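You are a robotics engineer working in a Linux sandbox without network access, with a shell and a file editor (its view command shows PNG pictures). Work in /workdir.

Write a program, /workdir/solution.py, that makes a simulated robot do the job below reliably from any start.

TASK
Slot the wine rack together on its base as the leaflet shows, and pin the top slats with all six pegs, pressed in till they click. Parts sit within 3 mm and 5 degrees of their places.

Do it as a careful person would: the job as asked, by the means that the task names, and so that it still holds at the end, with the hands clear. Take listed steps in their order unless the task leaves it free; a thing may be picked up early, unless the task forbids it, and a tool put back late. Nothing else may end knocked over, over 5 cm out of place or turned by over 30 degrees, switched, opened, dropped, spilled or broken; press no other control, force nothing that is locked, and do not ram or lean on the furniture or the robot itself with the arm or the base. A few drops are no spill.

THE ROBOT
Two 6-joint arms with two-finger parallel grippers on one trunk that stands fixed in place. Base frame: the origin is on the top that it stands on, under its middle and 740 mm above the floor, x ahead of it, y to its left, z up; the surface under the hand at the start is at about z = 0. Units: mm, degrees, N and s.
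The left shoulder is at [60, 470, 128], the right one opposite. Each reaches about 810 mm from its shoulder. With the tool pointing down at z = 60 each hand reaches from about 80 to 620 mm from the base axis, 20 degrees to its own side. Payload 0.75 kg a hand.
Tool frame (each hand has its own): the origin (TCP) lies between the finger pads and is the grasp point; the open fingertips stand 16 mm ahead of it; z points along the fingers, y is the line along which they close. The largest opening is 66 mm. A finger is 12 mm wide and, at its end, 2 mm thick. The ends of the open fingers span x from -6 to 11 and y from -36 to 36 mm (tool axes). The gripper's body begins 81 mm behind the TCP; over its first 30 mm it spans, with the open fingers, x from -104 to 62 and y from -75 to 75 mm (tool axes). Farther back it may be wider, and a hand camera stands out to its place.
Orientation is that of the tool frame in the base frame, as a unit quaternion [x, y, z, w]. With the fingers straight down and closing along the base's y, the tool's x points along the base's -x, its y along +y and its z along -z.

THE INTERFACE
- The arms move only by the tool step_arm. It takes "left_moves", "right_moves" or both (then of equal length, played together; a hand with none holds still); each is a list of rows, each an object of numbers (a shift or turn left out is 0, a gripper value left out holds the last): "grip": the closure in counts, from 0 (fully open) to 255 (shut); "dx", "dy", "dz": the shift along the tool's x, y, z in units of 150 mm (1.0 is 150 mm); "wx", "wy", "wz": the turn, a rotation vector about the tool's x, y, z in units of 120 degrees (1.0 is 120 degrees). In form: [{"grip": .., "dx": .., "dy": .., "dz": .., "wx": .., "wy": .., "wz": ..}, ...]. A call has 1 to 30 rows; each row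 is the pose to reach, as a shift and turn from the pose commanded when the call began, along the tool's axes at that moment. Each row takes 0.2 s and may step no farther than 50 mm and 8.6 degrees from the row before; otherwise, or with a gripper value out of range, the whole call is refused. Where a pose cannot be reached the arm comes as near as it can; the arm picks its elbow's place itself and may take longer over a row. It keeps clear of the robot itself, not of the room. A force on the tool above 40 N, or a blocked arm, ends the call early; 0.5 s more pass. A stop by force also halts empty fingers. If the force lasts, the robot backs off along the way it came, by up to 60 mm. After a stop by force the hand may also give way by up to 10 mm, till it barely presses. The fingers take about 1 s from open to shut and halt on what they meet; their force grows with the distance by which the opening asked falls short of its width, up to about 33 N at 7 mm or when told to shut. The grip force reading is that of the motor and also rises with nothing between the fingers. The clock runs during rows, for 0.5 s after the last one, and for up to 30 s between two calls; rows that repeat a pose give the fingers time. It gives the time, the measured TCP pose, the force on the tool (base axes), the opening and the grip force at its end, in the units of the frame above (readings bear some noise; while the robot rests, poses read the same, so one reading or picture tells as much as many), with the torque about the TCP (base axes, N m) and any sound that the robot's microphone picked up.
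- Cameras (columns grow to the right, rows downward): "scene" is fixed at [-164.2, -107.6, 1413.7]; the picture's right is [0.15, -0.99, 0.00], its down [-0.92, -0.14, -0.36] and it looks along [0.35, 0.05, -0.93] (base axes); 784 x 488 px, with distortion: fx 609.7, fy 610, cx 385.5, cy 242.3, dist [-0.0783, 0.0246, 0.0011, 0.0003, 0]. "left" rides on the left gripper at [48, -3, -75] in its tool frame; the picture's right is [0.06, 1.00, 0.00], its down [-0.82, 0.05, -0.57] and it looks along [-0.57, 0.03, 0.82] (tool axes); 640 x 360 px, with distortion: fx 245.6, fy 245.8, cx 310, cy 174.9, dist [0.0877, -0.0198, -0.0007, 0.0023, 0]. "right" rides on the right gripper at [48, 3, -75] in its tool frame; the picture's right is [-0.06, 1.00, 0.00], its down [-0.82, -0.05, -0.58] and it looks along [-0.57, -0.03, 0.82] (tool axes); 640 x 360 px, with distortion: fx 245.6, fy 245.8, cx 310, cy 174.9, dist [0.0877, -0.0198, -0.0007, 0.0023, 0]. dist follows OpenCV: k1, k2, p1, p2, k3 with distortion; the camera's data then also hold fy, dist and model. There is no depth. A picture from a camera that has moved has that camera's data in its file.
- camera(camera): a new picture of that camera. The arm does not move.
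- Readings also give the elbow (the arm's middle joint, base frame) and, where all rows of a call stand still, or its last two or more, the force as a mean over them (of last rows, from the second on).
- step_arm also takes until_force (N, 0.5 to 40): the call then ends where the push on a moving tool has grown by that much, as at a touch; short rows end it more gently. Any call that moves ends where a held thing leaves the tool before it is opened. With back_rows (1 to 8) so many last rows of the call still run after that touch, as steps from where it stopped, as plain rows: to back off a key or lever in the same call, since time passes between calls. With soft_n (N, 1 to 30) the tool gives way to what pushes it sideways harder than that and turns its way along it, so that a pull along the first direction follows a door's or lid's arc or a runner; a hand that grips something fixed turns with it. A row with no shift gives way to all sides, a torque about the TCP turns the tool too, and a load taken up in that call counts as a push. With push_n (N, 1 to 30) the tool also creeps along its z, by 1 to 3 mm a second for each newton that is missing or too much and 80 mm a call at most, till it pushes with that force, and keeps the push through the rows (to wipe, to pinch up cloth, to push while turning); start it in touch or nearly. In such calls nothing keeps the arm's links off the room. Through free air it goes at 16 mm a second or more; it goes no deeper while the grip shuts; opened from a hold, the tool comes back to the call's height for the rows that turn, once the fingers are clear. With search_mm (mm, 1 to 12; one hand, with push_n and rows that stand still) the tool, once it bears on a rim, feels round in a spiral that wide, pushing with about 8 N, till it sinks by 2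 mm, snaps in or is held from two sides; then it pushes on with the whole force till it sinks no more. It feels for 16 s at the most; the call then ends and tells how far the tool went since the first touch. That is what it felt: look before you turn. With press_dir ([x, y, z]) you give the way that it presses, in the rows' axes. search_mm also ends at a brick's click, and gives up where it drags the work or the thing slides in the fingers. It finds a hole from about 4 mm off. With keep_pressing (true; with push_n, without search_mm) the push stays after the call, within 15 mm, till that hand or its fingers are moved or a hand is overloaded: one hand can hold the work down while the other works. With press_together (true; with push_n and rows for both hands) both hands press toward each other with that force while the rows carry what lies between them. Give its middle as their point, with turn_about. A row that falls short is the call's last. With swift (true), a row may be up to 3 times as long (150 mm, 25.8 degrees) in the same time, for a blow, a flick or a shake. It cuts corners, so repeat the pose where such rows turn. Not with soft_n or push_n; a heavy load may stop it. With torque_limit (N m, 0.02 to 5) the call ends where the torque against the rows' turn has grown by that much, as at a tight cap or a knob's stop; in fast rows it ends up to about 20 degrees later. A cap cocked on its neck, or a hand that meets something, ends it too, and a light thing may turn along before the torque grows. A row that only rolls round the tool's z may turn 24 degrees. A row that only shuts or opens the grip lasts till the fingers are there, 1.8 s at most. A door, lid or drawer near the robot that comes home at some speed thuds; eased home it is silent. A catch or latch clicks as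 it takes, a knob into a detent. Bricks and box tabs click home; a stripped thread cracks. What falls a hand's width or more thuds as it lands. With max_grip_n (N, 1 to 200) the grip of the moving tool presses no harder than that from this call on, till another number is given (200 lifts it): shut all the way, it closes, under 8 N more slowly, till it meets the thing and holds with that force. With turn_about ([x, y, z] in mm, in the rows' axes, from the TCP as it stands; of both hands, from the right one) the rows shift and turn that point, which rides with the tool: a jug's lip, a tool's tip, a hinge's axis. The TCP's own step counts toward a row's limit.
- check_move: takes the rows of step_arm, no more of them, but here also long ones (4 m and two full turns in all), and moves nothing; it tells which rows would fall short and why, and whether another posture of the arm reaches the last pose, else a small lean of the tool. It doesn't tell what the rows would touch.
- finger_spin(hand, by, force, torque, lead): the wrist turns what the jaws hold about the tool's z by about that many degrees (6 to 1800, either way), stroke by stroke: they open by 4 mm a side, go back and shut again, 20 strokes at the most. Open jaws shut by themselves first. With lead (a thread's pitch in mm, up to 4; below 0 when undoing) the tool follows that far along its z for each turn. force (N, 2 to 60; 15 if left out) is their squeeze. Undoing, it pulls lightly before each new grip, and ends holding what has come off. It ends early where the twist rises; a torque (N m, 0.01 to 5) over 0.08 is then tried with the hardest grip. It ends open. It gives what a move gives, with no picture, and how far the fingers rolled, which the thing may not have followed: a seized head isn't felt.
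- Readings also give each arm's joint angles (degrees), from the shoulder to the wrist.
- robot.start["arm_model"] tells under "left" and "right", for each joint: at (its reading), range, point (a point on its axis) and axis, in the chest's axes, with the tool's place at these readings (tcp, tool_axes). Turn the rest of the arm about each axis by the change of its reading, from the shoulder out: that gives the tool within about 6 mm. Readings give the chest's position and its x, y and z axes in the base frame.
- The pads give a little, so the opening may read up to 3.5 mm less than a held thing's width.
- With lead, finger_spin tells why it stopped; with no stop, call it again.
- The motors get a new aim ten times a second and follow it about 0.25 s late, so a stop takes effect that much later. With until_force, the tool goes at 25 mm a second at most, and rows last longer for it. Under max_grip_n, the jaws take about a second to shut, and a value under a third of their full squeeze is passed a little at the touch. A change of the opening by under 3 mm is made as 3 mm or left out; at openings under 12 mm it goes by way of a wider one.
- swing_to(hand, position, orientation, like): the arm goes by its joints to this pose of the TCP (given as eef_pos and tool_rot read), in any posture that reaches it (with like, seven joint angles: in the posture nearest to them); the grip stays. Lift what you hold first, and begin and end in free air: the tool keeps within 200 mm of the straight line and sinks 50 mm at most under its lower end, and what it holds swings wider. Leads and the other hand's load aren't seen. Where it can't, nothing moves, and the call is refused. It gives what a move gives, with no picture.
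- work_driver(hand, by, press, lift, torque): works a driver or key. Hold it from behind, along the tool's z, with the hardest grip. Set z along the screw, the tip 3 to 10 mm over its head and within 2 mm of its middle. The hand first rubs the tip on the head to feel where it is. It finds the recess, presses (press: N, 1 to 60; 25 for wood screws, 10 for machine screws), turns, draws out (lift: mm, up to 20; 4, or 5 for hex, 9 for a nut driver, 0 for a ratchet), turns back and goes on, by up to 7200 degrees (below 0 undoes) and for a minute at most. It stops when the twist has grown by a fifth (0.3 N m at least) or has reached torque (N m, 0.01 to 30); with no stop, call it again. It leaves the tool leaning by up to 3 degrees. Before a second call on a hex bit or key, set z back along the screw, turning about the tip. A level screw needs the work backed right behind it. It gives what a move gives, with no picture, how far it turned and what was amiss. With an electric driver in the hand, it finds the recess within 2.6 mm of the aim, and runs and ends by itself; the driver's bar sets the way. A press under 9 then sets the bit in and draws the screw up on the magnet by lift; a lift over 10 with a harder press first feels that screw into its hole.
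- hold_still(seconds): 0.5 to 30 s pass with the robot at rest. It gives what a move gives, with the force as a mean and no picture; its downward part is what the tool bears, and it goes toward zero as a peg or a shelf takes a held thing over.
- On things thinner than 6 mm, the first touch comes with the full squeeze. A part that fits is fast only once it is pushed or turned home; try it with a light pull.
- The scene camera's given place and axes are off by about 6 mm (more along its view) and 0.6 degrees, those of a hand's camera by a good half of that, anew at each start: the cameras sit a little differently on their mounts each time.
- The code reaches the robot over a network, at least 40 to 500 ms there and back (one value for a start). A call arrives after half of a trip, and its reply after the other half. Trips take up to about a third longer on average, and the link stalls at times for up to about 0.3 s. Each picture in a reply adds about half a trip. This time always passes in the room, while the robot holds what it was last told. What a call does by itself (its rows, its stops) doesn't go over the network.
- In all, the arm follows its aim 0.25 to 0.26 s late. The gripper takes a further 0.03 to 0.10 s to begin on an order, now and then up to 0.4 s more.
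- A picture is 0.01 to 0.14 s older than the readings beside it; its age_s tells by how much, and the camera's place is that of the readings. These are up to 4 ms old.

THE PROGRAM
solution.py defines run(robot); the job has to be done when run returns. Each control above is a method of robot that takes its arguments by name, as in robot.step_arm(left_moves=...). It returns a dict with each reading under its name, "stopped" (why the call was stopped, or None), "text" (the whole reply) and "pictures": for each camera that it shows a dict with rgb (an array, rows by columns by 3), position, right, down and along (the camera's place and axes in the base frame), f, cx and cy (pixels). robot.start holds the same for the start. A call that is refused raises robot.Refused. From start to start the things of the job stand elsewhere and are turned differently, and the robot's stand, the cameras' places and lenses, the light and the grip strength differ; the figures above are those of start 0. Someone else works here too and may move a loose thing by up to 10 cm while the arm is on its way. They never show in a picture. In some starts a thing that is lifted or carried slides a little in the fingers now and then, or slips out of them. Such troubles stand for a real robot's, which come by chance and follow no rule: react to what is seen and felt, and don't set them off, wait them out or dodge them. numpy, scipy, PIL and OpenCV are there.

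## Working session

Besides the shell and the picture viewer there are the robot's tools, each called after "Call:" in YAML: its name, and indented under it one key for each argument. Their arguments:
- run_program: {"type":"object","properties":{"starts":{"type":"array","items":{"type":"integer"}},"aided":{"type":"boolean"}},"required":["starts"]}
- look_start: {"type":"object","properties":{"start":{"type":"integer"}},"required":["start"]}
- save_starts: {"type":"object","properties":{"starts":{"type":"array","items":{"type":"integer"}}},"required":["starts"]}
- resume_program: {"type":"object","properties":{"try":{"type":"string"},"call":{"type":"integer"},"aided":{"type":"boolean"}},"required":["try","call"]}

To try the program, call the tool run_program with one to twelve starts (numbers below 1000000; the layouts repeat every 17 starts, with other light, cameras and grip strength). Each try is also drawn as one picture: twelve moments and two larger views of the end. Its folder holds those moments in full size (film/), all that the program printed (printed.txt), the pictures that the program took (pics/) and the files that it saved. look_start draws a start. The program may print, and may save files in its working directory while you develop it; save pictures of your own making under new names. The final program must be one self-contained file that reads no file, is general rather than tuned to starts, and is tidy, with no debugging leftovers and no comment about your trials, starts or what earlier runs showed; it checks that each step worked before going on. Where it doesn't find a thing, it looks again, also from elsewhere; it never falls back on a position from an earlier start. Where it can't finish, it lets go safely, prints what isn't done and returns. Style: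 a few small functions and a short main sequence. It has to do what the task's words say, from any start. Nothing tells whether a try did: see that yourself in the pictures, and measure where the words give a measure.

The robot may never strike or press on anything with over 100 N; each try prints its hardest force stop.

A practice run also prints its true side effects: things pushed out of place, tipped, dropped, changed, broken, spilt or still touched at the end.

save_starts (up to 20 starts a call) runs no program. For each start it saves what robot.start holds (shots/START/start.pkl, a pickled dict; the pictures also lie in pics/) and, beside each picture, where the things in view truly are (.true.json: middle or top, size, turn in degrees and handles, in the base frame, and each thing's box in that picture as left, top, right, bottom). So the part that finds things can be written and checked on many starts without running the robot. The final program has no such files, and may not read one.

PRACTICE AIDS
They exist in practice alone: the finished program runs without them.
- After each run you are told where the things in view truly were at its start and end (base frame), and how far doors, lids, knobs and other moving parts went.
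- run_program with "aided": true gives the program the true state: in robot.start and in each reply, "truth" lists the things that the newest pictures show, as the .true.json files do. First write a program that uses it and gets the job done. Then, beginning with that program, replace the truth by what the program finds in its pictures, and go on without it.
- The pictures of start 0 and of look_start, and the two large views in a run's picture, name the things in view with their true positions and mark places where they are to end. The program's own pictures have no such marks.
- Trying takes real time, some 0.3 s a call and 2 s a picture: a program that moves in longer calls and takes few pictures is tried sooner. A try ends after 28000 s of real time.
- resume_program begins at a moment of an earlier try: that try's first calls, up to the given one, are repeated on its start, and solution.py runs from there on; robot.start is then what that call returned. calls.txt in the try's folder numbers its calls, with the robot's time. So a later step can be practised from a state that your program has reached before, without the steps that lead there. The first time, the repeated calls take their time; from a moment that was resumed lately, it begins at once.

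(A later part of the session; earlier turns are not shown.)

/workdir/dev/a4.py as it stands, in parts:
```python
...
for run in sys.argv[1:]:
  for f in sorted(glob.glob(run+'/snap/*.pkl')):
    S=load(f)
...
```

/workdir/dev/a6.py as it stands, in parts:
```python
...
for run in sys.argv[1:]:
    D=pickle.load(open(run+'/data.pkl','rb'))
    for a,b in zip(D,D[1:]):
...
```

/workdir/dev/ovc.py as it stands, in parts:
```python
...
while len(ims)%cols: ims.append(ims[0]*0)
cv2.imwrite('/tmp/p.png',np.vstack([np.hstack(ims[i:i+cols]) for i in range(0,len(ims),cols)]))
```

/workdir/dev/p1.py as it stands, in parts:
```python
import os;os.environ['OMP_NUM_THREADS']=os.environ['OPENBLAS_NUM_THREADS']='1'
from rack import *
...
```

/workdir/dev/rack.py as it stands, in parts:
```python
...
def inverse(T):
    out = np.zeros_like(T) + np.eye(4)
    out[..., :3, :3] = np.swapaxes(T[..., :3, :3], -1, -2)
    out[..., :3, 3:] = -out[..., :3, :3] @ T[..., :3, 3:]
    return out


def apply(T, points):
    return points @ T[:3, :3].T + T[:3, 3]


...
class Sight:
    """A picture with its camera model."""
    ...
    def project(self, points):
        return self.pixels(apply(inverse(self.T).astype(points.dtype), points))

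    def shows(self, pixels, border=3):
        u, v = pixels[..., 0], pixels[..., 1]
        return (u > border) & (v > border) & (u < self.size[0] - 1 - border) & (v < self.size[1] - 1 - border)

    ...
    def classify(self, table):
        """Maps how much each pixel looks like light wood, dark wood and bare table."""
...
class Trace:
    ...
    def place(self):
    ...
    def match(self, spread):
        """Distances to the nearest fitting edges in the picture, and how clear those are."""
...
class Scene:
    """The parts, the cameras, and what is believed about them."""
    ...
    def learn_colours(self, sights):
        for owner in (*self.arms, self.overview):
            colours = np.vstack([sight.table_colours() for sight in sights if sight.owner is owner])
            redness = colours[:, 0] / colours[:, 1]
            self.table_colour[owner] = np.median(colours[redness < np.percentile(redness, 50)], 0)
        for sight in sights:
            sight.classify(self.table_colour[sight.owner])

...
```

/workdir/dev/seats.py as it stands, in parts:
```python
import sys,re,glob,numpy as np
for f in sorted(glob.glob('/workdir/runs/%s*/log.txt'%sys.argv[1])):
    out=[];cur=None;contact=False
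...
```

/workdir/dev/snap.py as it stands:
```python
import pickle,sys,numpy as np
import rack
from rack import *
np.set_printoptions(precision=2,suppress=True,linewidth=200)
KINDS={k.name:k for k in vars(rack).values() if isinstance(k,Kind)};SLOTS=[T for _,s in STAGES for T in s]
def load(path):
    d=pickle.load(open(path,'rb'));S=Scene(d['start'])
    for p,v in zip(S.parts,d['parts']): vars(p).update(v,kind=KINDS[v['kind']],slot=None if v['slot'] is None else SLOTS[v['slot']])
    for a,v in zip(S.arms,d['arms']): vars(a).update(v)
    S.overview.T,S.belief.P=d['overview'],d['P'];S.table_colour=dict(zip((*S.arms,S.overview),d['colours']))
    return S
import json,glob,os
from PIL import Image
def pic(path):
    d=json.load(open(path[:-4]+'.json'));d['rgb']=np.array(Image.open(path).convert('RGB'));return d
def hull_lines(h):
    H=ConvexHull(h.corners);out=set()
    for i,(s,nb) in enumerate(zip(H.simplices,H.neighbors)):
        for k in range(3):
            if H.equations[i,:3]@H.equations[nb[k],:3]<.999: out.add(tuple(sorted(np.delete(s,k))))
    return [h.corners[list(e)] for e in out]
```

```bash
cd /workdir/dev; cat > rp.py <<'E'
import os;os.environ['OMP_NUM_THREADS']=os.environ['OPENBLAS_NUM_THREADS']='1'
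from snap import *
import time
np.set_printoptions(precision=1,suppress=True,linewidth=200)
class Run:
    def __init__(s,name):
        s.dir='/workdir/runs/'+name
        cams=[int(l.split()[0]) for l in open(s.dir+'/calls.txt') if l.split()[-1]=='camera']
        files=sorted((f for f in glob.glob(s.dir+'/pics/*.png') if '/000_' not in f),key=lambda f:int(f.split('/')[-1].split('_')[0]))
        s.pics=dict(zip(cams[-len(files):],files));s.data=pickle.load(open(s.dir+'/data.pkl','rb'));s.snaps=sorted(glob.glob(s.dir+'/snap/*.pkl'))
    def scene(s,call): return load([f for f in s.snaps if int(f[-8:-4])<=call][-1])
    def pose(s,S,call):
        r=[r for r in s.data if r['n']<=call]
        if r:
            for a,v in zip(S.arms,r[-1]['arms']): a.q,a.width=v['q'],v['w']
    def sights(s,S,a,b):
        own={o.name:o for o in (*S.arms,S.overview)};out=[]
        for n,f in s.pics.items():
            if a<=n<=b:
                s.pose(S,n);out.append(Sight(own[f[:-4].split('_')[-1]],pic(f),S.arms));out[-1].n=n
                if S.table_colour: out[-1].classify(S.table_colour[out[-1].owner])
        return out
    def survey(s):
        S=Scene(pickle.load(open(s.snaps[0],'rb'))['start']);sights=s.sights(S,1,39);S.learn_colours(sights);return S,sights
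def draw(s,traces,k=2):
    im=np.clip(s.image,0,255).astype(np.uint8)[...,::-1];im=cv2.resize(im,None,fx=k,fy=k,interpolation=cv2.INTER_CUBIC)
    for t in traces:
        if t.sight is s and t.part.T is not None:
            t.place();e,c=t.match(1)
            for u,a,b in zip(t.at,e,c): cv2.circle(im,tuple(np.round(u*k+(k-1)/2).astype(int)),1,(0,255,0) if abs(a)<1 and b>.15 else (255,0,0),-1)
    return im
def crops(sights,point,traces=(),r=30,k=4,cols=6,classes=True):
    ims=[]
    for s in sights:
        u=s.project(np.array(point,float))
        if s.shows(u) and apply(inverse(s.T),np.array(point,float))[2]>20:
            def cut(im,k): return cv2.getRectSubPix(im,(2*r*k,2*r*k),tuple(u*k))
            a=cut(draw(s,traces,k),k);cv2.putText(a,'%s %s'%(s.owner.name,getattr(s,'n','')),(3,12),0,.45,(0,255,255))
            if classes: a=np.vstack([a,cut(cv2.resize(np.uint8(s.classes[...,::-1]*255),None,fx=k,fy=k),k)[r*k//2:-r*k//2]])
            ims.append(a)
    while len(ims)%cols: ims.append(ims[0]*0)
    cv2.imwrite('/tmp/p.png',np.vstack([np.hstack(ims[i:i+cols]) for i in range(0,len(ims),cols)]))
def name(S,p): return '%s%d'%(p.kind.name[0],S.parts.index(p))
E
cat > a8.py <<'E'
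from rp import *
R=Run('018_start39');S=R.scene(39);sights=R.sights(S,1,39)
crops(sights,(608,11,6),[],cols=6)
E
python3 a8.py
```

```text
Traceback (most recent call last):
  File "/workdir/dev/a8.py", line 2, in <module>
    R=Run('018_start39');S=R.scene(39);sights=R.sights(S,1,39)
                           ~~~~~~~^^^^
  File "/workdir/dev/rp.py", line 11, in scene
    def scene(s,call): return load([f for f in s.snaps if int(f[-8:-4])<=call][-1])
                                   ~~~~~~~~~~~~~~~~~~~~~~~~~~~~~~~~~~~~~~~~~~~^^^^
IndexError: list index out of range
```

View /tmp/p.png

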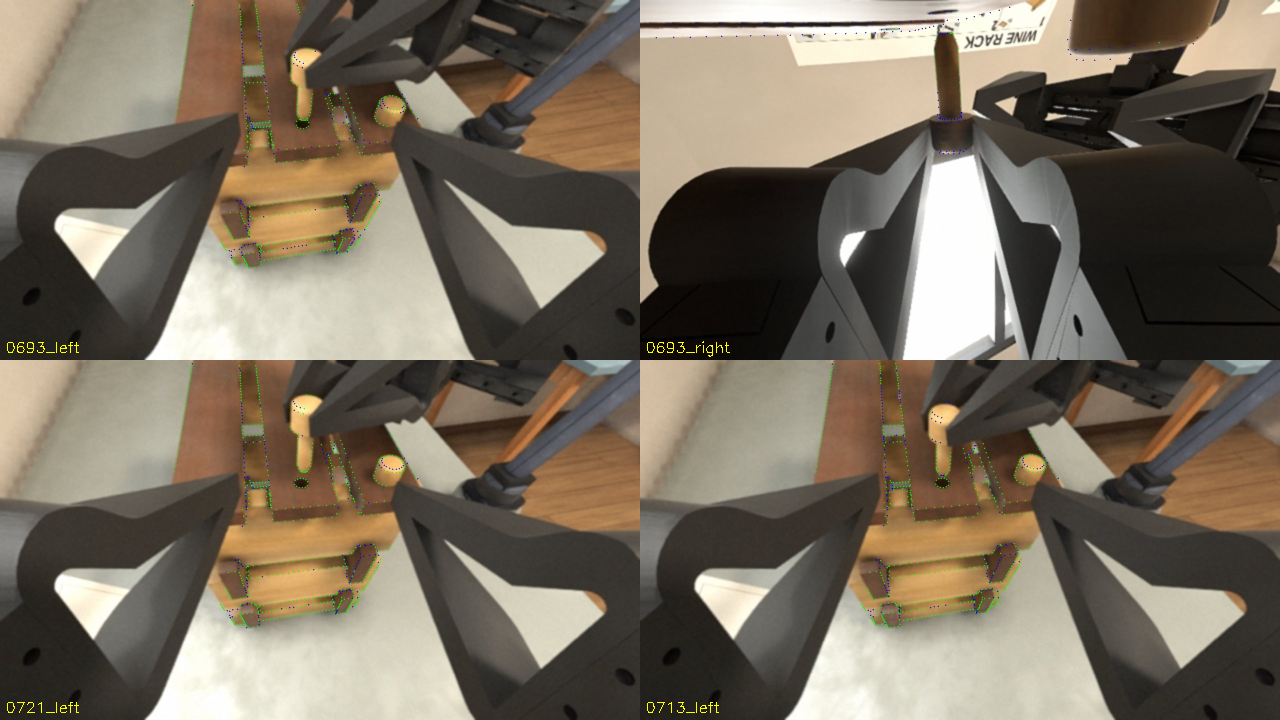

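```bash
cd /workdir/dev; sed -i 's/if int(f\[-8:-4\])<=call\]\[-1\])/if int(f[-8:-4])<=call or f==s.snaps[0]][-1])/' rp.py; cat > a8.py <<'E'
from rp import *
R=Run('018_start39');S=R.scene(39);sights=R.sights(S,1,39)
crops(sights,(608,11,6),[],cols=6)
E
python3 a8.py; grep " find " ../runs/018_start39/log.txt | head -4 | cut -c1-100
```

```text
[39 52s] find p1[ 492 -149] d2[ 406 -174] n3[ 297 -159] d4[ 347 -178] n5[ 261 -158] r6[501 396] r7[2
[42 52s] find s10[440 409] s12[120  36]
[242 409s] find p18[621  43]
[324 540s] find p19?
```

View /tmp/p.png

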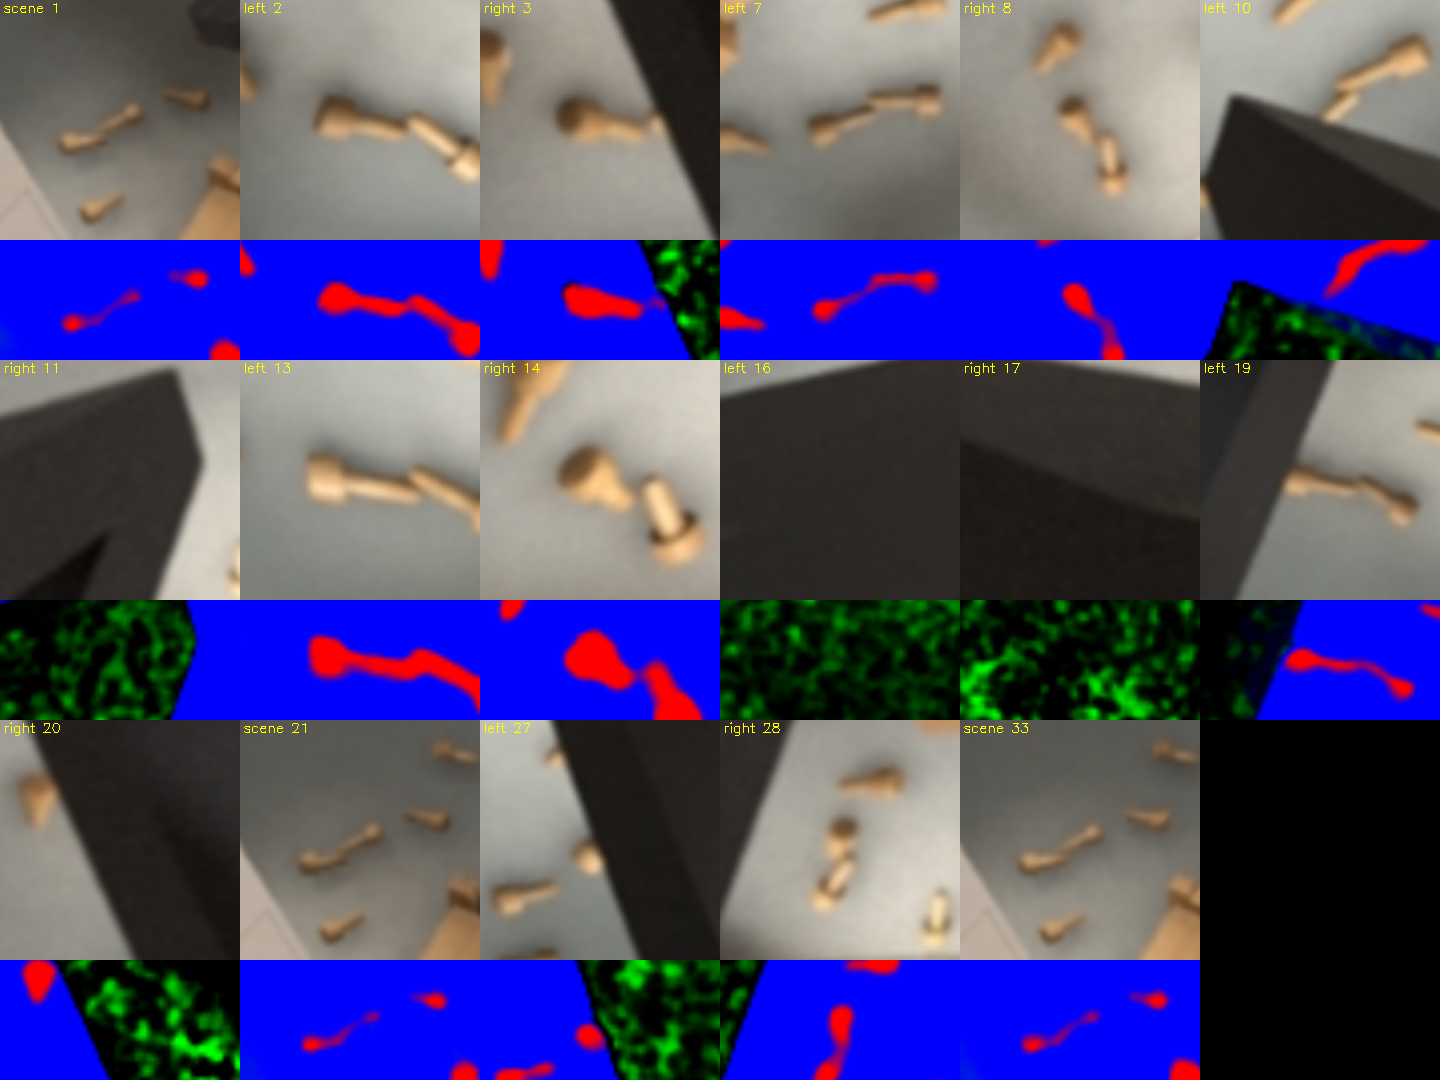

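```bash
cd /workdir; wc -l src/*; ls; ls runs | tail -30
```

```text
   85 src/a_math.py
  137 src/b_shapes.py
  161 src/c_arm.py
  259 src/d_vision.py
  305 src/e_find.py
  190 src/f_plan.py
  160 src/g_rack.py
  166 src/h_robot.py
  248 src/i_job.py
 1711 total
bak
build.py
dev
e
pics
runs
shots
solution.py
src
start0
v
007_start30
007_start31
007_start32
007_start33
008_start1
008_start2
009_start2
010_start2
011_start2
012_start2
013_start1
013_start2
013_start3
013_start4
014_start1
015_start1
016_start1
017_start1
018_start34
018_start36
018_start37
018_start38
018_start39
018_start40
018_start41
018_start42
018_start43
018_start44
018_start45
018_start46
```

```bash
cd /workdir; cat src/a_math.py src/b_shapes.py src/c_arm.py
```

```text
"""Builds the wine rack: rails, notched boards, rails, drilled boards, slats, pegs.

All lengths are in mm and all angles in degrees. Poses are 4 x 4 matrices in the base frame.
"""
import copy

import cv2
import numpy as np
from scipy.sparse.csgraph import dijkstra
from scipy.spatial import ConvexHull
from scipy.spatial.transform import Rotation

cv2.setNumThreads(1)


class Trouble(Exception):
    """A step did not work out."""


class NoWay(Trouble):
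    """An arm cannot get to where it is wanted."""


# ---------------------------------------------------------------- poses

def shift(x=0.0, y=0.0, z=0.0):
    T = np.zeros(np.broadcast(x, y, z).shape + (4, 4)) + np.eye(4)
    T[..., 0, 3], T[..., 1, 3], T[..., 2, 3] = x, y, z
    return T


def turn(axis, degrees):
    a = np.radians(degrees)
    i, j = {'x': (1, 2), 'y': (2, 0), 'z': (0, 1)}[axis]
    T = np.zeros(np.shape(a) + (4, 4)) + np.eye(4)
    T[..., i, i] = T[..., j, j] = np.cos(a)
    T[..., j, i], T[..., i, j] = np.sin(a), -np.sin(a)
    return T


def inverse(T):
    out = np.zeros_like(T) + np.eye(4)
    out[..., :3, :3] = np.swapaxes(T[..., :3, :3], -1, -2)
    out[..., :3, 3:] = -out[..., :3, :3] @ T[..., :3, 3:]
    return out


def apply(T, points):
    return points @ T[:3, :3].T + T[:3, 3]


def twist(v):
    """The pose for a shift and a rotation vector."""
    T = shift(v[..., 0], v[..., 1], v[..., 2])
    T[..., :3, :3] = Rotation.from_rotvec(v[..., 3:], degrees=True).as_matrix()
    return T


def untwist(T):
    return np.concatenate([T[..., :3, 3], Rotation.from_matrix(T[..., :3, :3]).as_rotvec(degrees=True)], -1)


def carry_over(T):
    """Maps a small twist in the parent's axes to the same motion in the axes of T."""
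    R = T[:3, :3].T
    return np.block([[R, np.radians(R @ np.cross(np.eye(3), T[:3, 3]).T)], [np.zeros((3, 3)), R]])


def norm(v):
    return np.sqrt((v * v).sum(-1))


def unit(v):
    return v / (norm(v)[..., None] + 1e-12)


def pointing(x, y, z, heading=0.0, lean=0.0, spin=0.0):
    """A tool pose with the fingers down, leaning towards a heading."""
    return shift(x, y, z) @ turn('z', heading) @ turn('y', 180 - np.asarray(lean)) @ turn('z', spin)


def combinations(*ranges):
    return [a.ravel() for a in np.meshgrid(*ranges, indexing='ij')]


# ---------------------------------------------------------------- shapes
# An edge sample is a row of: point, tangent, the normals of its two faces, length.

class Hull:
    """A convex solid."""

    def __init__(self, corners):
        corners = np.array(corners, float)
        self.planes = np.unique(ConvexHull(corners).equations.round(4), axis=0)
        self.corners, self.low, self.high, self.T = corners, corners.min(0), corners.max(0), np.eye(4)

    def distance(self, points):
        return (points @ self.planes[:, :3].T + self.planes[:, 3]).max(-1)


class Prism:
    """An anticlockwise outline in x and z, swept along y."""

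    def __init__(self, outline, thickness, T=np.eye(4)):
        flat = np.array(outline, float)
        self.corners, self.half, self.T = np.insert(flat, 1, 0, axis=1), thickness / 2, T
        self.low, self.high = self.corners.min(0) - [0, self.half, 0], self.corners.max(0) + [0, self.half, 0]
        mask = np.zeros(np.ceil(np.ptp(flat, axis=0)[::-1] * 2).astype(int) + 9, np.uint8)
        cv2.fillPoly(mask, [np.round(((flat - flat.min(0)) * 2 + 4) * 16).astype(np.int32)], 1, shift=4)
        outside, inside = (cv2.distanceTransform(m, cv2.DIST_L2, 5) for m in (1 - mask, mask))
        self.field = (outside - inside + mask) / 2

    def distance(self, points):
        nearest = np.clip(points, self.low, self.high)
        cell = ((nearest - self.low) * 2 + 4.5).astype(int)
        flat = self.field[cell[..., 2], cell[..., 0]] + norm((points - nearest)[..., ::2])
        return np.maximum(flat, np.abs(points[..., 1]) - self.half)

    def edges(self, step):
        sides = np.roll(self.corners, -1, 0) - self.corners
        across = np.array([0, 1.0, 0])
        normals, rows = np.cross(across, unit(sides)), []
        for k, (corner, side) in enumerate(zip(self.corners, sides)):
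            for face in (across, -across):
                rows += line_samples(corner + self.half * face, side, normals[k], face, step)
            rows += line_samples(corner - self.half * across, 2 * self.half * across, normals[k], normals[k - 1], step)
        rows = np.array(rows)
        rows[:, :12] = (rows[:, :12].reshape(-1, 3) @ self.T[:3, :3].T).reshape(-1, 12)
        rows[:, :3] += self.T[:3, 3]
        return rows


def line_samples(start, run, normal, other_normal, step):
    count = max(1, round(norm(run) / step))
    return [np.r_[start + run * (k + 0.5) / count, unit(run), normal, other_normal, norm(run) / count]
            for k in range(count)]


def lathe_edges(profile, x=0.0, y=0.0, sides=20):
    """Edges of a profile of (radius, z) turned about a vertical axis."""
    points = np.insert(np.array(profile, float), 1, 0, axis=1)
    runs = np.diff(points, axis=0)
    normals, rows = np.cross([0, 1.0, 0], unit(runs)), []
    for k in range(sides):
        R, before, after = (turn('z', 360 * (k + d) / sides)[:3, :3] for d in (0, -0.5, 0.5))
        for i in range(1, len(runs)):
            rows.append(np.r_[R @ points[i], R[:, 1], R @ normals[i - 1], R @ normals[i],
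                              2 * np.pi * points[i, 0] / sides])
            if runs[i, 2] > 0:
                rows += line_samples(R @ points[i], R @ runs[i], before @ normals[i], after @ normals[i], 2.5)
    return np.array(rows) + np.r_[x, y, np.zeros(11)]


def hole_edges(x, y, z, radius):
    return lathe_edges([(radius + 1, z), (radius, z), (radius, z - 1)], x, y, 14)


def round_hull(profile):
    return Hull([(r * np.cos(a), r * np.sin(a), z) for r, z in profile for a in np.arange(12) * np.pi / 6])


def box_hull(low, high):
    return Hull(np.stack(combinations(*zip(low, high)), 1))


def notch(x, width=16.0, depth=8.0):
    """A chamfered cut, as (x, depth) from right to left."""
    half = [(width / 2 + 2, 0), (width / 2, 2), (width / 2, depth)]
    return [(x + a, d) for a, d in half] + [(x - a, d) for a, d in half[::-1]]


def scallop(x, radius=38.4, depth=18.1):
    angles = np.linspace(1, -1, 9) * np.arccos(1 - depth / radius)
    return list(zip(x + radius * np.sin(angles), depth - radius + radius * np.cos(angles)))


def plank(length, height, thickness, top=(), bottom=(), T=np.eye(4)):
    half = length / 2
    outline = [(-half, 0)] + [(-x, d) for x, d in bottom] + [(half, 0), (half, height)]
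    return Prism(outline + [(x, height - d) for x, d in top] + [(-half, height)], thickness, T)


LIGHT, DARK, BARE = range(3)
HALF_SPAN, RAIL_GAP, SLAT_PITCH = 105.0, 58.0, 56.0


class Kind:
    """What the parts of one sort share: shape, colour, and how they rest on the table."""

    def __init__(self, name, colour, wood, extra_edges=(), rest=np.eye(4), backing=()):
        self.name, self.colour, self.wood, self.solids, self.rest = name, colour, wood, [*wood, *backing], rest
        self.edges = np.vstack([s.edges(5.0) for s in wood if isinstance(s, Prism)] + list(extra_edges))
        self.points = np.vstack([self.edges[::2, :3]] + [solid.corners for solid in backing])
        self.low, self.high = self.edges[:, :3].min(0), self.edges[:, :3].max(0)
        self.middle = (self.low + self.high) / 2
        self.inner_points = np.vstack([self.points, (self.points + self.middle) / 2])


def distance_to(solids, points):
    return np.min([solid.distance(apply(inverse(solid.T), points)) for solid in solids], 0)


BOARD_CUTS = notch(RAIL_GAP) + notch(-RAIL_GAP)
RAIL_CUTS = notch(HALF_SPAN) + scallop(44) + scallop(-44) + notch(-HALF_SPAN)
GROOVES = [p for k in (1, 0, -1) for p in notch(k * SLAT_PITCH, 40.6, 3)]
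PEG_SHAFT, PEG_HEAD = [(2.5, 0), (4, 3), (4, 26)], [(8, 26), (8, 36.5), (6.5, 38)]

BASE = Kind('base', LIGHT, [plank(195, 15.5, 160)] + [
    plank(170, 36, 15, BOARD_CUTS, T=shift(x) @ turn('z', 90)) for x in (-HALF_SPAN, HALF_SPAN)])
RAIL = Kind('rail', DARK, [plank(250, 56, 15, RAIL_CUTS, RAIL_CUTS)])
NOTCHED = Kind('notched board', LIGHT, [plank(170, 76, 15, BOARD_CUTS, BOARD_CUTS)])
DRILLED = Kind('drilled board', LIGHT, [plank(170, 76, 15, GROOVES, BOARD_CUTS)],
               [hole_edges(k * SLAT_PITCH, 0, 73, 4.0) for k in (-1, 0, 1)])
SLAT = Kind('slat', DARK, [plank(250, 12, 40)], [hole_edges(x, 0, 12, 4.3) for x in (-HALF_SPAN, HALF_SPAN)])
PEG = Kind('peg', LIGHT, [round_hull(PEG_SHAFT), round_hull(PEG_HEAD)],
           [lathe_edges([(0, 0)] + PEG_SHAFT + PEG_HEAD + [(0, 38)])], rest=shift(-18.7, 0, 3.2) @ turn('y', 80))
HOLDER = Kind('peg holder', LIGHT, [plank(124, 22, 68)])
# The leaflet is known by its dark drawing of the rack from above.
LEAFLET = Kind('leaflet', DARK, [plank(101, 64, 6, T=turn('x', -30) @ shift(0, 2.5, 16))],
               backing=[Hull([(x, y, z) for x in (-312, 109) for y, z in ((0, 0), (153, 266), (195, 0))])])


# ---------------------------------------------------------------- arms

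UPPER_ARM, ELBOW_OFFSET, FOREARM, HAND = 300.0, 60.0, 300.0, 199.7
JOINT_AXES = (2, 1, 1, 2, 1, 2)
LOWEST = np.array([-150, -75, 15, -170, 12, -170.0])
HIGHEST = np.array([150, 69, 170, 170, 123, 170.0])
OPEN = 66.0
# A joint comes to rest SAG beyond its command, and friction holds it back by STICK. Both have a fixed part
# and a part for each 100 mm of the lever by which the hand's weight acts on the joint.
SAG = np.array([[0, -0.15, 0.33, 0, 0, 0], [0, 0.32, 0, 0.42, 0.25, 0]])
STICK = np.array([[0.16, 0.25, 0.37, 0.13, 0.22, 0.15], [0, 0.17, 0, 0, 0, 0]])
STIFFNESS = np.array([5.0, 4.6, 4.3, 1.9, 2.6, 0.25])  # N m for a degree
NEGLIGIBLE = np.array([0.045, 0.045, 0.06, 0.15, 0.1, 0.25])

TIP_X, TIP_WIDTH = 3.2, 12.4
FINGER_CORNERS = [(TIP_X * (z > 0) + side * x, y, z) for side in (-1, 1) for x, y, z in (
    (TIP_WIDTH / 2, 0, 16), (TIP_WIDTH / 2, 2, 16), (16.5, 26, -34), (24, 28, -48), (31, 0, -57), (24, 28, -60),
    (20, 35, -81), (18, 0, -81))]
FINGERS = [Hull(np.array(FINGER_CORNERS) * [1, side, 1]) for side in (1, -1)]
LINK_BOXES = [
    (0, (-55, -60, -70), (55, 60, 30)),
    (1, (-20, -25, 0), (20, 25, 300)),
    (2, (-80, -55, -25), (25, 55, 60)),
    (2, (-20, -28, 60), (20, 28, 170)),
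    (3, (-28, -35, -130), (28, 35, 22)),
    (4, (-28, -34, -12), (45, 34, 70)),
    (5, (-35, -25, -132), (25, 25, -105)),
    (5, (-22, -76, -108), (22, 76, -78)),
    (5, (22, -10, -88), (61, 10, -66)),
    (5, (-105, -24, -140), (-35, 24, -88))]
LINKS = [(frame, box_hull(low, high)) for frame, low, high in LINK_BOXES]


def chain(q):
    """The six link frames, seen from the shoulder; the last is the tool."""
    F = [turn('z', q[..., 0])]
    F.append(F[-1] @ turn('y', q[..., 1]))
    F.append(F[-1] @ shift(ELBOW_OFFSET, 0, UPPER_ARM) @ turn('y', q[..., 2]))
    F.append(F[-1] @ shift(0, 0, FOREARM) @ turn('z', q[..., 3]))
    F.append(F[-1] @ turn('y', q[..., 4]))
    F.append(F[-1] @ turn('z', q[..., 5]) @ shift(0, 0, HAND))
    return F


def unchain(T):
    """Joint angles for tool poses seen from the shoulder; NaN where they are too far."""
    wrist = T[..., :3, 3] - HAND * T[..., :3, 2]
    upper, kink = np.hypot(UPPER_ARM, ELBOW_OFFSET), np.arctan2(ELBOW_OFFSET, UPPER_ARM)
    cosine = (norm(wrist) ** 2 - upper ** 2 - FOREARM ** 2) / (2 * upper * FOREARM)
    bend = np.arccos(np.where(np.abs(cosine) <= 1, cosine, np.nan))
    raised = (np.arctan2(norm(wrist[..., :2]), wrist[..., 2]) - kink
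              - np.arctan2(FOREARM * np.sin(bend), upper + FOREARM * np.cos(bend)))
    waist, shoulder, elbow = np.degrees([np.arctan2(wrist[..., 1], wrist[..., 0]), raised, bend + kink])
    M = inverse(turn('z', waist) @ turn('y', shoulder + elbow)) @ T
    hand = np.degrees([np.arctan2(M[..., 1, 2], M[..., 0, 2]), np.arccos(np.clip(M[..., 2, 2], -1, 1)),
                       np.arctan2(M[..., 2, 1], -M[..., 2, 0])])
    return np.stack([waist, shoulder, elbow, *hand], -1)


def joint_torques(q, along, force):
    """What a force on the hand, this far from the wrist, does to each joint (N m)."""
    F = chain(q)
    point = (F[5] @ shift(0, 0, along - HAND))[..., :3, 3]
    return np.stack([np.cross(f[..., :3, axis], point - f[..., :3, 3]) @ force / 1000
                     for f, axis in zip(F, JOINT_AXES)], -1)


def lag(q, ways):
    """How far the joints are commanded beyond q to get there, each moving one way or the other or not at all."""
    levers = joint_torques(q, 100, [0, 0, -10])
    return ways * (STICK[0] + STICK[1] * levers) - SAG[0] - SAG[1] * levers


def picture_pose(picture):
    T = shift(*picture['position'])
    T[:3, :3] = Rotation.from_matrix(np.array([picture[k] for k in ('right', 'down', 'along')]).T).as_matrix()
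    return T


class Arm:
    """One arm with its camera, and what has been learnt about its true geometry."""
    DOUBT = np.r_[[3.0] * 6, 5, 5, 5, 0.4, 0.4, 0.01, 3, 3, 5, 0.5, 0.5, 0.5]

    def __init__(self, name, side, start):
        self.name, self.side = name, side
        self.shoulder = self.root = shift(60, 470 * side, 128)
        self.offset = np.zeros(6)
        self.read(start)
        self.given_mount = self.mount = inverse(self.as_read(self.q)) @ picture_pose(start['pictures'][name])
        self.command, self.bias, self.ways = self.q, np.zeros(6), np.zeros(6)
        self.load = self.grip = None

    def read(self, reply):
        T = shift(*reply[self.name + '_eef_pos'])
        T[:3, :3] = Rotation.from_quat(reply[self.name + '_tool_rot']).as_matrix()
        self.q = unchain(inverse(self.shoulder) @ T)
        self.width = reply[self.name + '_width']

    def as_read(self, q):
        return self.shoulder @ chain(q)[5]

    def frames(self, q):
        return [self.root @ F for F in chain(q + self.offset)]

    def pose(self):
        return self.frames(self.q)[5]

    def solve(self, T):
        """The joint readings that truly put the tool at T; NaN where it cannot get."""
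        q = unchain(inverse(self.root) @ T) - self.offset
        return np.where(np.all((q > LOWEST) & (q < HIGHEST), -1)[..., None], q, np.nan)

    def commands_for(self, postures):
        """The joint commands that make the arm pass through these postures in spite of sag and friction."""
        drift, ways = 0, []
        for step in np.diff(np.vstack([self.q, postures]), axis=0):
            drift = np.clip(drift + step / NEGLIGIBLE, -1, 1)
            ways.append(np.round(0.55 * drift))
        self.ways = ways[-1]
        return postures + lag(postures, np.array(ways)) - self.bias

    def parked(self):
        return unchain(inverse(self.shoulder) @ pointing(270, 440 * self.side, 310, -60 * self.side, 5))

    def solids(self, q):
        F = self.frames(q)
        fingers = [(hull, F[5] @ shift(0, side * self.width / 2)) for hull, side in zip(FINGERS, (1, -1))]
        return fingers + [(hull, F[k]) for k, hull in LINKS]

    def posture_at(self, picture):
        return unchain(inverse(self.shoulder) @ picture_pose(picture) @ inverse(self.given_mount))

    def camera(self, q):
        """The camera's pose, and how it changes with the unknowns."""
        F = self.frames(q)
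        T = F[5] @ self.mount
        joints = [carry_over(inverse(f) @ T)[:, 3 + axis] for f, axis in zip(F, JOINT_AXES)]
        return T, np.c_[np.array(joints).T, carry_over(inverse(self.root) @ T), np.eye(6)]

    def nudge(self, step):
        self.offset = self.offset + step[:6]
        self.root, self.mount = self.root @ twist(step[6:12]), self.mount @ twist(step[12:])


class SceneCamera:
    DOUBT = np.array([6, 6, 12, 0.6, 0.6, 0.6])
    name = 'scene'

    def __init__(self, start):
        self.T = picture_pose(start['pictures']['scene'])

    def posture_at(self, picture):
        return None

    def camera(self, q):
        return self.T, np.eye(6)

    def nudge(self, step):
        self.T = self.T @ twist(step)
```

```bash
cd /workdir; cat src/d_vision.py
```

```text
# ---------------------------------------------------------------- seeing

def lookup(image, pixels):
    flat = pixels.reshape(-1, pixels.shape[-2], 2).astype(np.float32)
    found = cv2.remap(image, flat, None, cv2.INTER_LINEAR, borderMode=cv2.BORDER_REPLICATE)
    return found.reshape(pixels.shape[:-1] + image.shape[2:])


def ramp(value, low, high):
    return np.clip((value - low) / (high - low), 0, 1)


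def hidden(eye, points, solids, margin=0.0):
    """Tells which points lie behind any of the posed solids."""
    out, along = np.zeros(len(points), bool), 0.02 + 0.96 * np.linspace(0, 1, 12) ** 1.5
    for solid, T in solids:
        into = inverse(T @ solid.T)
        p = apply(into, points)
        ray = apply(into, eye) - p + 1e-9
        a, b = (solid.low - margin - p) / ray, (solid.high + margin - p) / ray
        near, far = np.minimum(a, b), np.maximum(a, b)
        enter = np.maximum(np.maximum(near[:, 0], near[:, 1]), np.maximum(near[:, 2], 0))
        leave = np.minimum(np.minimum(far[:, 0], far[:, 1]), np.minimum(far[:, 2], 1))
        i = np.flatnonzero((leave > enter) & ~out)
        if len(i):
            t = enter[i, None] + (leave - enter)[i, None] * along
            out[i] = solid.distance(p[i, None] + t[..., None] * ray[i, None]).min(1) < margin - 0.1
    return out


class Part:
    DOUBT = np.zeros(6)

    def __init__(self, kind):
        self.kind, self.T, self.slot, self.home = kind, None, None, False

    def solids(self):
        return [(solid, self.T) for solid in self.kind.solids]

    def middle(self):
        return apply(self.T, self.kind.middle)

    def nudge(self, step):
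        self.T = self.T @ twist(step)


class Sight:
    """A picture with its camera model."""
    DOUBT = np.array([0.3, 0.3, 0.3, 0.06, 0.06, 0.06])

    def __init__(self, owner, picture, arms):
        self.owner, self.q = owner, owner.posture_at(picture)
        self.postures = [(arm, arm.q) for arm in arms]
        self.focal = np.array([picture['f'], picture['fy']], np.float32)
        self.centre = np.array([picture['cx'], picture['cy']], np.float32)
        self.distortion = [float(k) for k in picture['dist'][:4]]
        self.image = cv2.GaussianBlur(picture['rgb'].astype(np.float32), (0, 0), 0.6)
        self.size, self.wobble = np.array(self.image.shape[1::-1]), np.eye(4)
        self.nudge(np.zeros(6))

    def nudge(self, step):
        self.wobble = self.wobble @ twist(step)
        T, self.leverage = self.owner.camera(self.q)
        self.T = T @ self.wobble

    def pixels(self, local):
        depth = np.maximum(local[..., 2], 1)
        x, y = local[..., 0] / depth, local[..., 1] / depth
        k1, k2, p1, p2 = self.distortion
        r = np.minimum(x * x + y * y, 2.6)
        a, xy = 1 + r * (k1 + k2 * r), 2 * x * y
        return np.stack([x * a + p1 * xy + p2 * (r + 2 * x * x),
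                         y * a + p2 * xy + p1 * (r + 2 * y * y)], -1) * self.focal + self.centre

    def project(self, points):
        return self.pixels(apply(inverse(self.T).astype(points.dtype), points))

    def shows(self, pixels, border=3):
        u, v = pixels[..., 0], pixels[..., 1]
        return (u > border) & (v > border) & (u < self.size[0] - 1 - border) & (v < self.size[1] - 1 - border)

    def table_colours(self):
        x, y = combinations(np.arange(150, 550, 10.0), np.arange(-550, 551, 10.0))
        pixels = self.project(np.c_[x, y, 0 * x])
        colours = lookup(self.image, pixels)[self.shows(pixels)]
        return colours[(colours[:, 1] > 70) & (colours[:, 1] < 220)]

    def classify(self, table):
        """Maps how much each pixel looks like light wood, dark wood and bare table."""
        smooth = cv2.GaussianBlur(self.image, (0, 0), 0.7)
        red, green, blue = cv2.split(cv2.log((smooth + 10) / (table + 10).astype(np.float32)))
        redness, yellowness = red - green, green - blue
        glare, gloom = ramp(smooth[..., 0], 225, 245), 1 - ramp(green, -0.7, -0.3)
        light = ramp(yellowness - 0.5 * np.maximum(redness, 0) + 0.05 * glare - 0.06 * gloom, 0.07, 0.15)
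        dark = (1 - light) * ramp(redness, 0.05, 0.11) * ramp(redness - yellowness, 0.02, 0.08)
        self.classes = cv2.merge([light, dark, (1 - light - dark) * ramp(green, -0.9, -0.65)])

    def trace(self, parts, others=()):
        """For each part, the edge samples that this camera can see."""
        facing = [self.facing_edges(part) for part in parts]
        points = np.vstack([apply(p.T, E[:, :3] + 0.4 * unit(E[:, 6:9] + E[:, 9:12])) for p, E in zip(parts, facing)])
        eye = self.T[:3, 3]
        robot = [s for arm, q in self.postures for s in arm.solids(q) if s[0].distance(apply(inverse(s[1]), eye)) > 4]
        clear = ~hidden(eye, points, robot, 1.5)
        clear[clear] = ~hidden(eye, points[clear], [s for part in [*parts, *others] for s in part.solids()])
        groups = np.split(clear, np.cumsum([len(E) for E in facing])[:-1])
        return [Trace(self, part, E[keep]) for part, E, keep in zip(parts, facing, groups) if keep.sum() > 3]

    def facing_edges(self, part):
        E, A = part.kind.edges, inverse(self.T) @ part.T
        view = unit(inverse(A)[:3, 3] - E[:, :3])
        one, other = (view * E[:, 6:9]).sum(1), (view * E[:, 9:12]).sum(1)
        outline = (one > 0) != (other > 0)
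        crease = ((E[:, 6:9] * E[:, 9:12]).sum(1) < 0.8) & (np.minimum(one, other) > 0.1)
        local = apply(A, E[:, :3])
        return np.c_[E, outline][(outline | crease) & (local[:, 2] > 20) & self.shows(self.pixels(local))]


class Trace:
    """The visible edges of one part in one picture."""

    def __init__(self, sight, part, edges):
        self.sight, self.part, self.edges = sight, part, edges
        self.outline, self.matched = edges[:, 13], 0.0
        self.place()

    def place(self):
        E, pixels = self.edges, self.sight.pixels
        self.A = inverse(self.sight.T) @ self.part.T
        self.local, R = apply(self.A, E[:, :3]), self.A[:3, :3].T
        self.at = pixels(self.local)
        along = pixels(self.local + 0.5 * E[:, 3:6] @ R) - self.at
        outward = pixels(self.local + 0.2 * (E[:, 6:9] + E[:, 9:12]) @ R) - self.at
        normal = unit(along)[:, ::-1] * [1, -1]
        self.normal = normal * np.where((outward * normal).sum(1) < 0, -1, 1)[:, None]
        self.weight = np.minimum(norm(along) * E[:, 12] / 2, 1.5)

    def evidence(self, moves, reach):
        """How well the edges would lie on the picture after each of these moves in the camera's axes."""
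        pick = slice(None, None, 1 + len(self.edges) * len(moves) // 40000)
        moves = moves.astype(np.float32)
        at = self.sight.pixels(self.local[pick].astype(np.float32) @ np.swapaxes(moves[:, :3, :3], 1, 2)
                               + moves[:, None, :3, 3])
        step = (reach * self.normal[pick]).astype(np.float32)
        anything, colour = np.ones(3, 'f'), np.eye(3, dtype='f')[self.part.kind.colour]
        change = np.abs(lookup(self.sight.image, at - step) - lookup(self.sight.image, at + step)) @ anything
        inner, outer = (lookup(self.sight.classes, at + k * step) for k in (-1, 1))
        edge = outer @ anything * change / (change + 60) + outer @ (anything - colour) * self.outline[pick]
        score = inner @ colour * edge - 0.3 * inner @ (anything - colour)
        return (score * self.sight.shows(at, 0)) @ self.weight[pick] * pick.step

    def match(self, spread):
        """Distances to the nearest fitting edges in the picture, and how clear those are."""
        reach = int(np.ceil(2.5 * spread)) + 3
        steps = np.arange(-reach, reach + 1)
        normal = self.normal[:, None]
        line, beside = self.at[:, None] + steps[:, None] * normal, 1.2 * normal[..., ::-1] * [-1, 1]
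        colours = sum(lookup(self.sight.image, line + k * beside) for k in (-1, 0, 1)) / 3
        slope = norm(colours[:, 2:] - colours[:, :-2])
        contrast = (slope / ((colours[:, 2:] + colours[:, :-2]).sum(2) / 4 + 40))[:, 1:-1] ** 2
        inside = lookup(self.sight.classes, line[:, 2:-2] - 2 * normal)[..., self.part.kind.colour]
        peak = (slope[:, 1:-1] >= slope[:, :-2]) & (slope[:, 1:-1] > slope[:, 2:])
        clarity = contrast / (contrast + 0.01) * (0.15 + 0.85 * inside) * peak
        best = (clarity * np.exp(-0.5 * (steps[2:-2] / (spread + 0.5)) ** 2)).argmax(1)
        row = np.arange(len(best))
        a, m, c = slope[row, best], slope[row, best + 1], slope[row, best + 2]
        fine = np.clip(0.5 * (a - c) / np.minimum(a - 2 * m + c, -1e-6), -0.5, 0.5)
        return steps[2:-2][best] + fine, clarity[row, best]

    def equations(self, spread):
        """Normal equations for a small twist of the part in its own axes."""
        self.place()
        error, clarity = self.match(spread)
        weight = self.weight * clarity / (1 + (error / (0.6 * spread)) ** 2)
        self.matched = self.weight @ ((np.abs(error) < 1) * ramp(clarity, 0.05, 0.3))
        moved = self.sight.pixels(self.local + 0.1 * self.A[:3, :3].T[:, None])
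        slope = 10 * ((moved - self.at) * self.normal).sum(2).T
        J = np.c_[slope, np.radians(np.cross(self.edges[:, :3], slope))]
        return J.T * weight @ J, J.T @ (weight * error)


def best_step(score, covariance, reaches, samples, seed=0):
    """Searches the likely steps for the one that scores best, at ever finer scales."""
    random, best = np.random.default_rng(seed), np.zeros(len(covariance))
    centre = best
    for reach in reaches:
        steps = random.multivariate_normal(centre, covariance, samples, method='eigh', check_valid='ignore')
        steps[:2] = best, centre
        elite = steps[np.argsort(-score(steps, reach))[:samples // 16]]
        best, centre = elite[0], elite[:len(elite) // 2].mean(0)
        covariance = 0.8 * (elite - centre).T @ (elite - centre) / len(elite) + 0.1 * covariance
    return best


class Belief:
    """A Kalman filter over the cameras' true geometry and the poses of all parts."""

    def __init__(self, things):
        ends = np.cumsum([len(thing.DOUBT) for thing in things])
        self.slots = {thing: np.arange(end - len(thing.DOUBT), end) for thing, end in zip(things, ends)}
        self.P, self.strayed = np.zeros((ends[-1], ends[-1])), np.zeros(ends[-1])
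        for thing in things:
            self.forget(thing, np.diag(thing.DOUBT ** 2))

    def covariance(self, thing):
        return self.P[np.ix_(self.slots[thing], self.slots[thing])]

    def forget(self, thing, covariance):
        i = self.slots[thing]
        self.P[i], self.P[:, i], self.strayed[i] = 0, 0, 0
        self.P[np.ix_(i, i)] = covariance + 1e-5 * np.eye(len(i))

    def push(self, thing, step):
        thing.nudge(step)
        self.strayed = self.strayed.copy()
        self.strayed[self.slots[thing]] += step

    def loosen(self, parts, doubt, frame):
        """Allows for the parts having moved together by about doubt, in the axes of frame."""
        G = np.zeros((len(self.P), 6))
        for part in parts:
            G[self.slots[part]] = carry_over(inverse(frame) @ part.T) * doubt
        self.P += G @ G.T

    def update(self, traces, spreads, keep=True):
        """Fits everything to the traced edges; with keep, the filter also grows surer."""
        sights = list(dict.fromkeys(trace.sight for trace in traces))
        known = len(self.P)
        slots = {**self.slots, **{s: known + 6 * k + np.arange(6) for k, s in enumerate(sights)}}
        prior = np.diag(np.r_[np.zeros(known), np.tile(Sight.DOUBT ** -2, len(sights))])
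        prior[:known, :known] = np.linalg.inv(self.P)
        total = np.r_[self.strayed, np.ravel([untwist(s.wobble) for s in sights])]
        for spread in spreads:
            H, b = prior.copy(), -prior @ total
            for trace in traces:
                h, g = trace.equations(spread)
                back = -carry_over(trace.A)
                J = np.c_[np.eye(6), back, back @ trace.sight.leverage] / spread
                i = np.r_[slots[trace.part], slots[trace.sight], slots[trace.sight.owner]]
                H[np.ix_(i, i)] += J.T @ h @ J
                b[i] += J.T @ g / spread
            step = np.linalg.solve(H, b)
            total += step
            for thing, i in slots.items():
                if getattr(thing, 'T', True) is not None:
                    thing.nudge(step[i])
        self.strayed = total[:known] * (not keep)
        if keep:
            P = np.linalg.inv(H)[:known, :known]
            self.P = (P + P.T) / 2


def agreement(traces, parts=None):
    """The share of the traced edges, or of these parts', that was found in the pictures, and their amount."""
    traces = [trace for trace in traces if parts is None or trace.part in parts]
    amount = sum(trace.weight.sum() for trace in traces)
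    return sum(trace.matched for trace in traces) / (amount + 1e-9), amount
```

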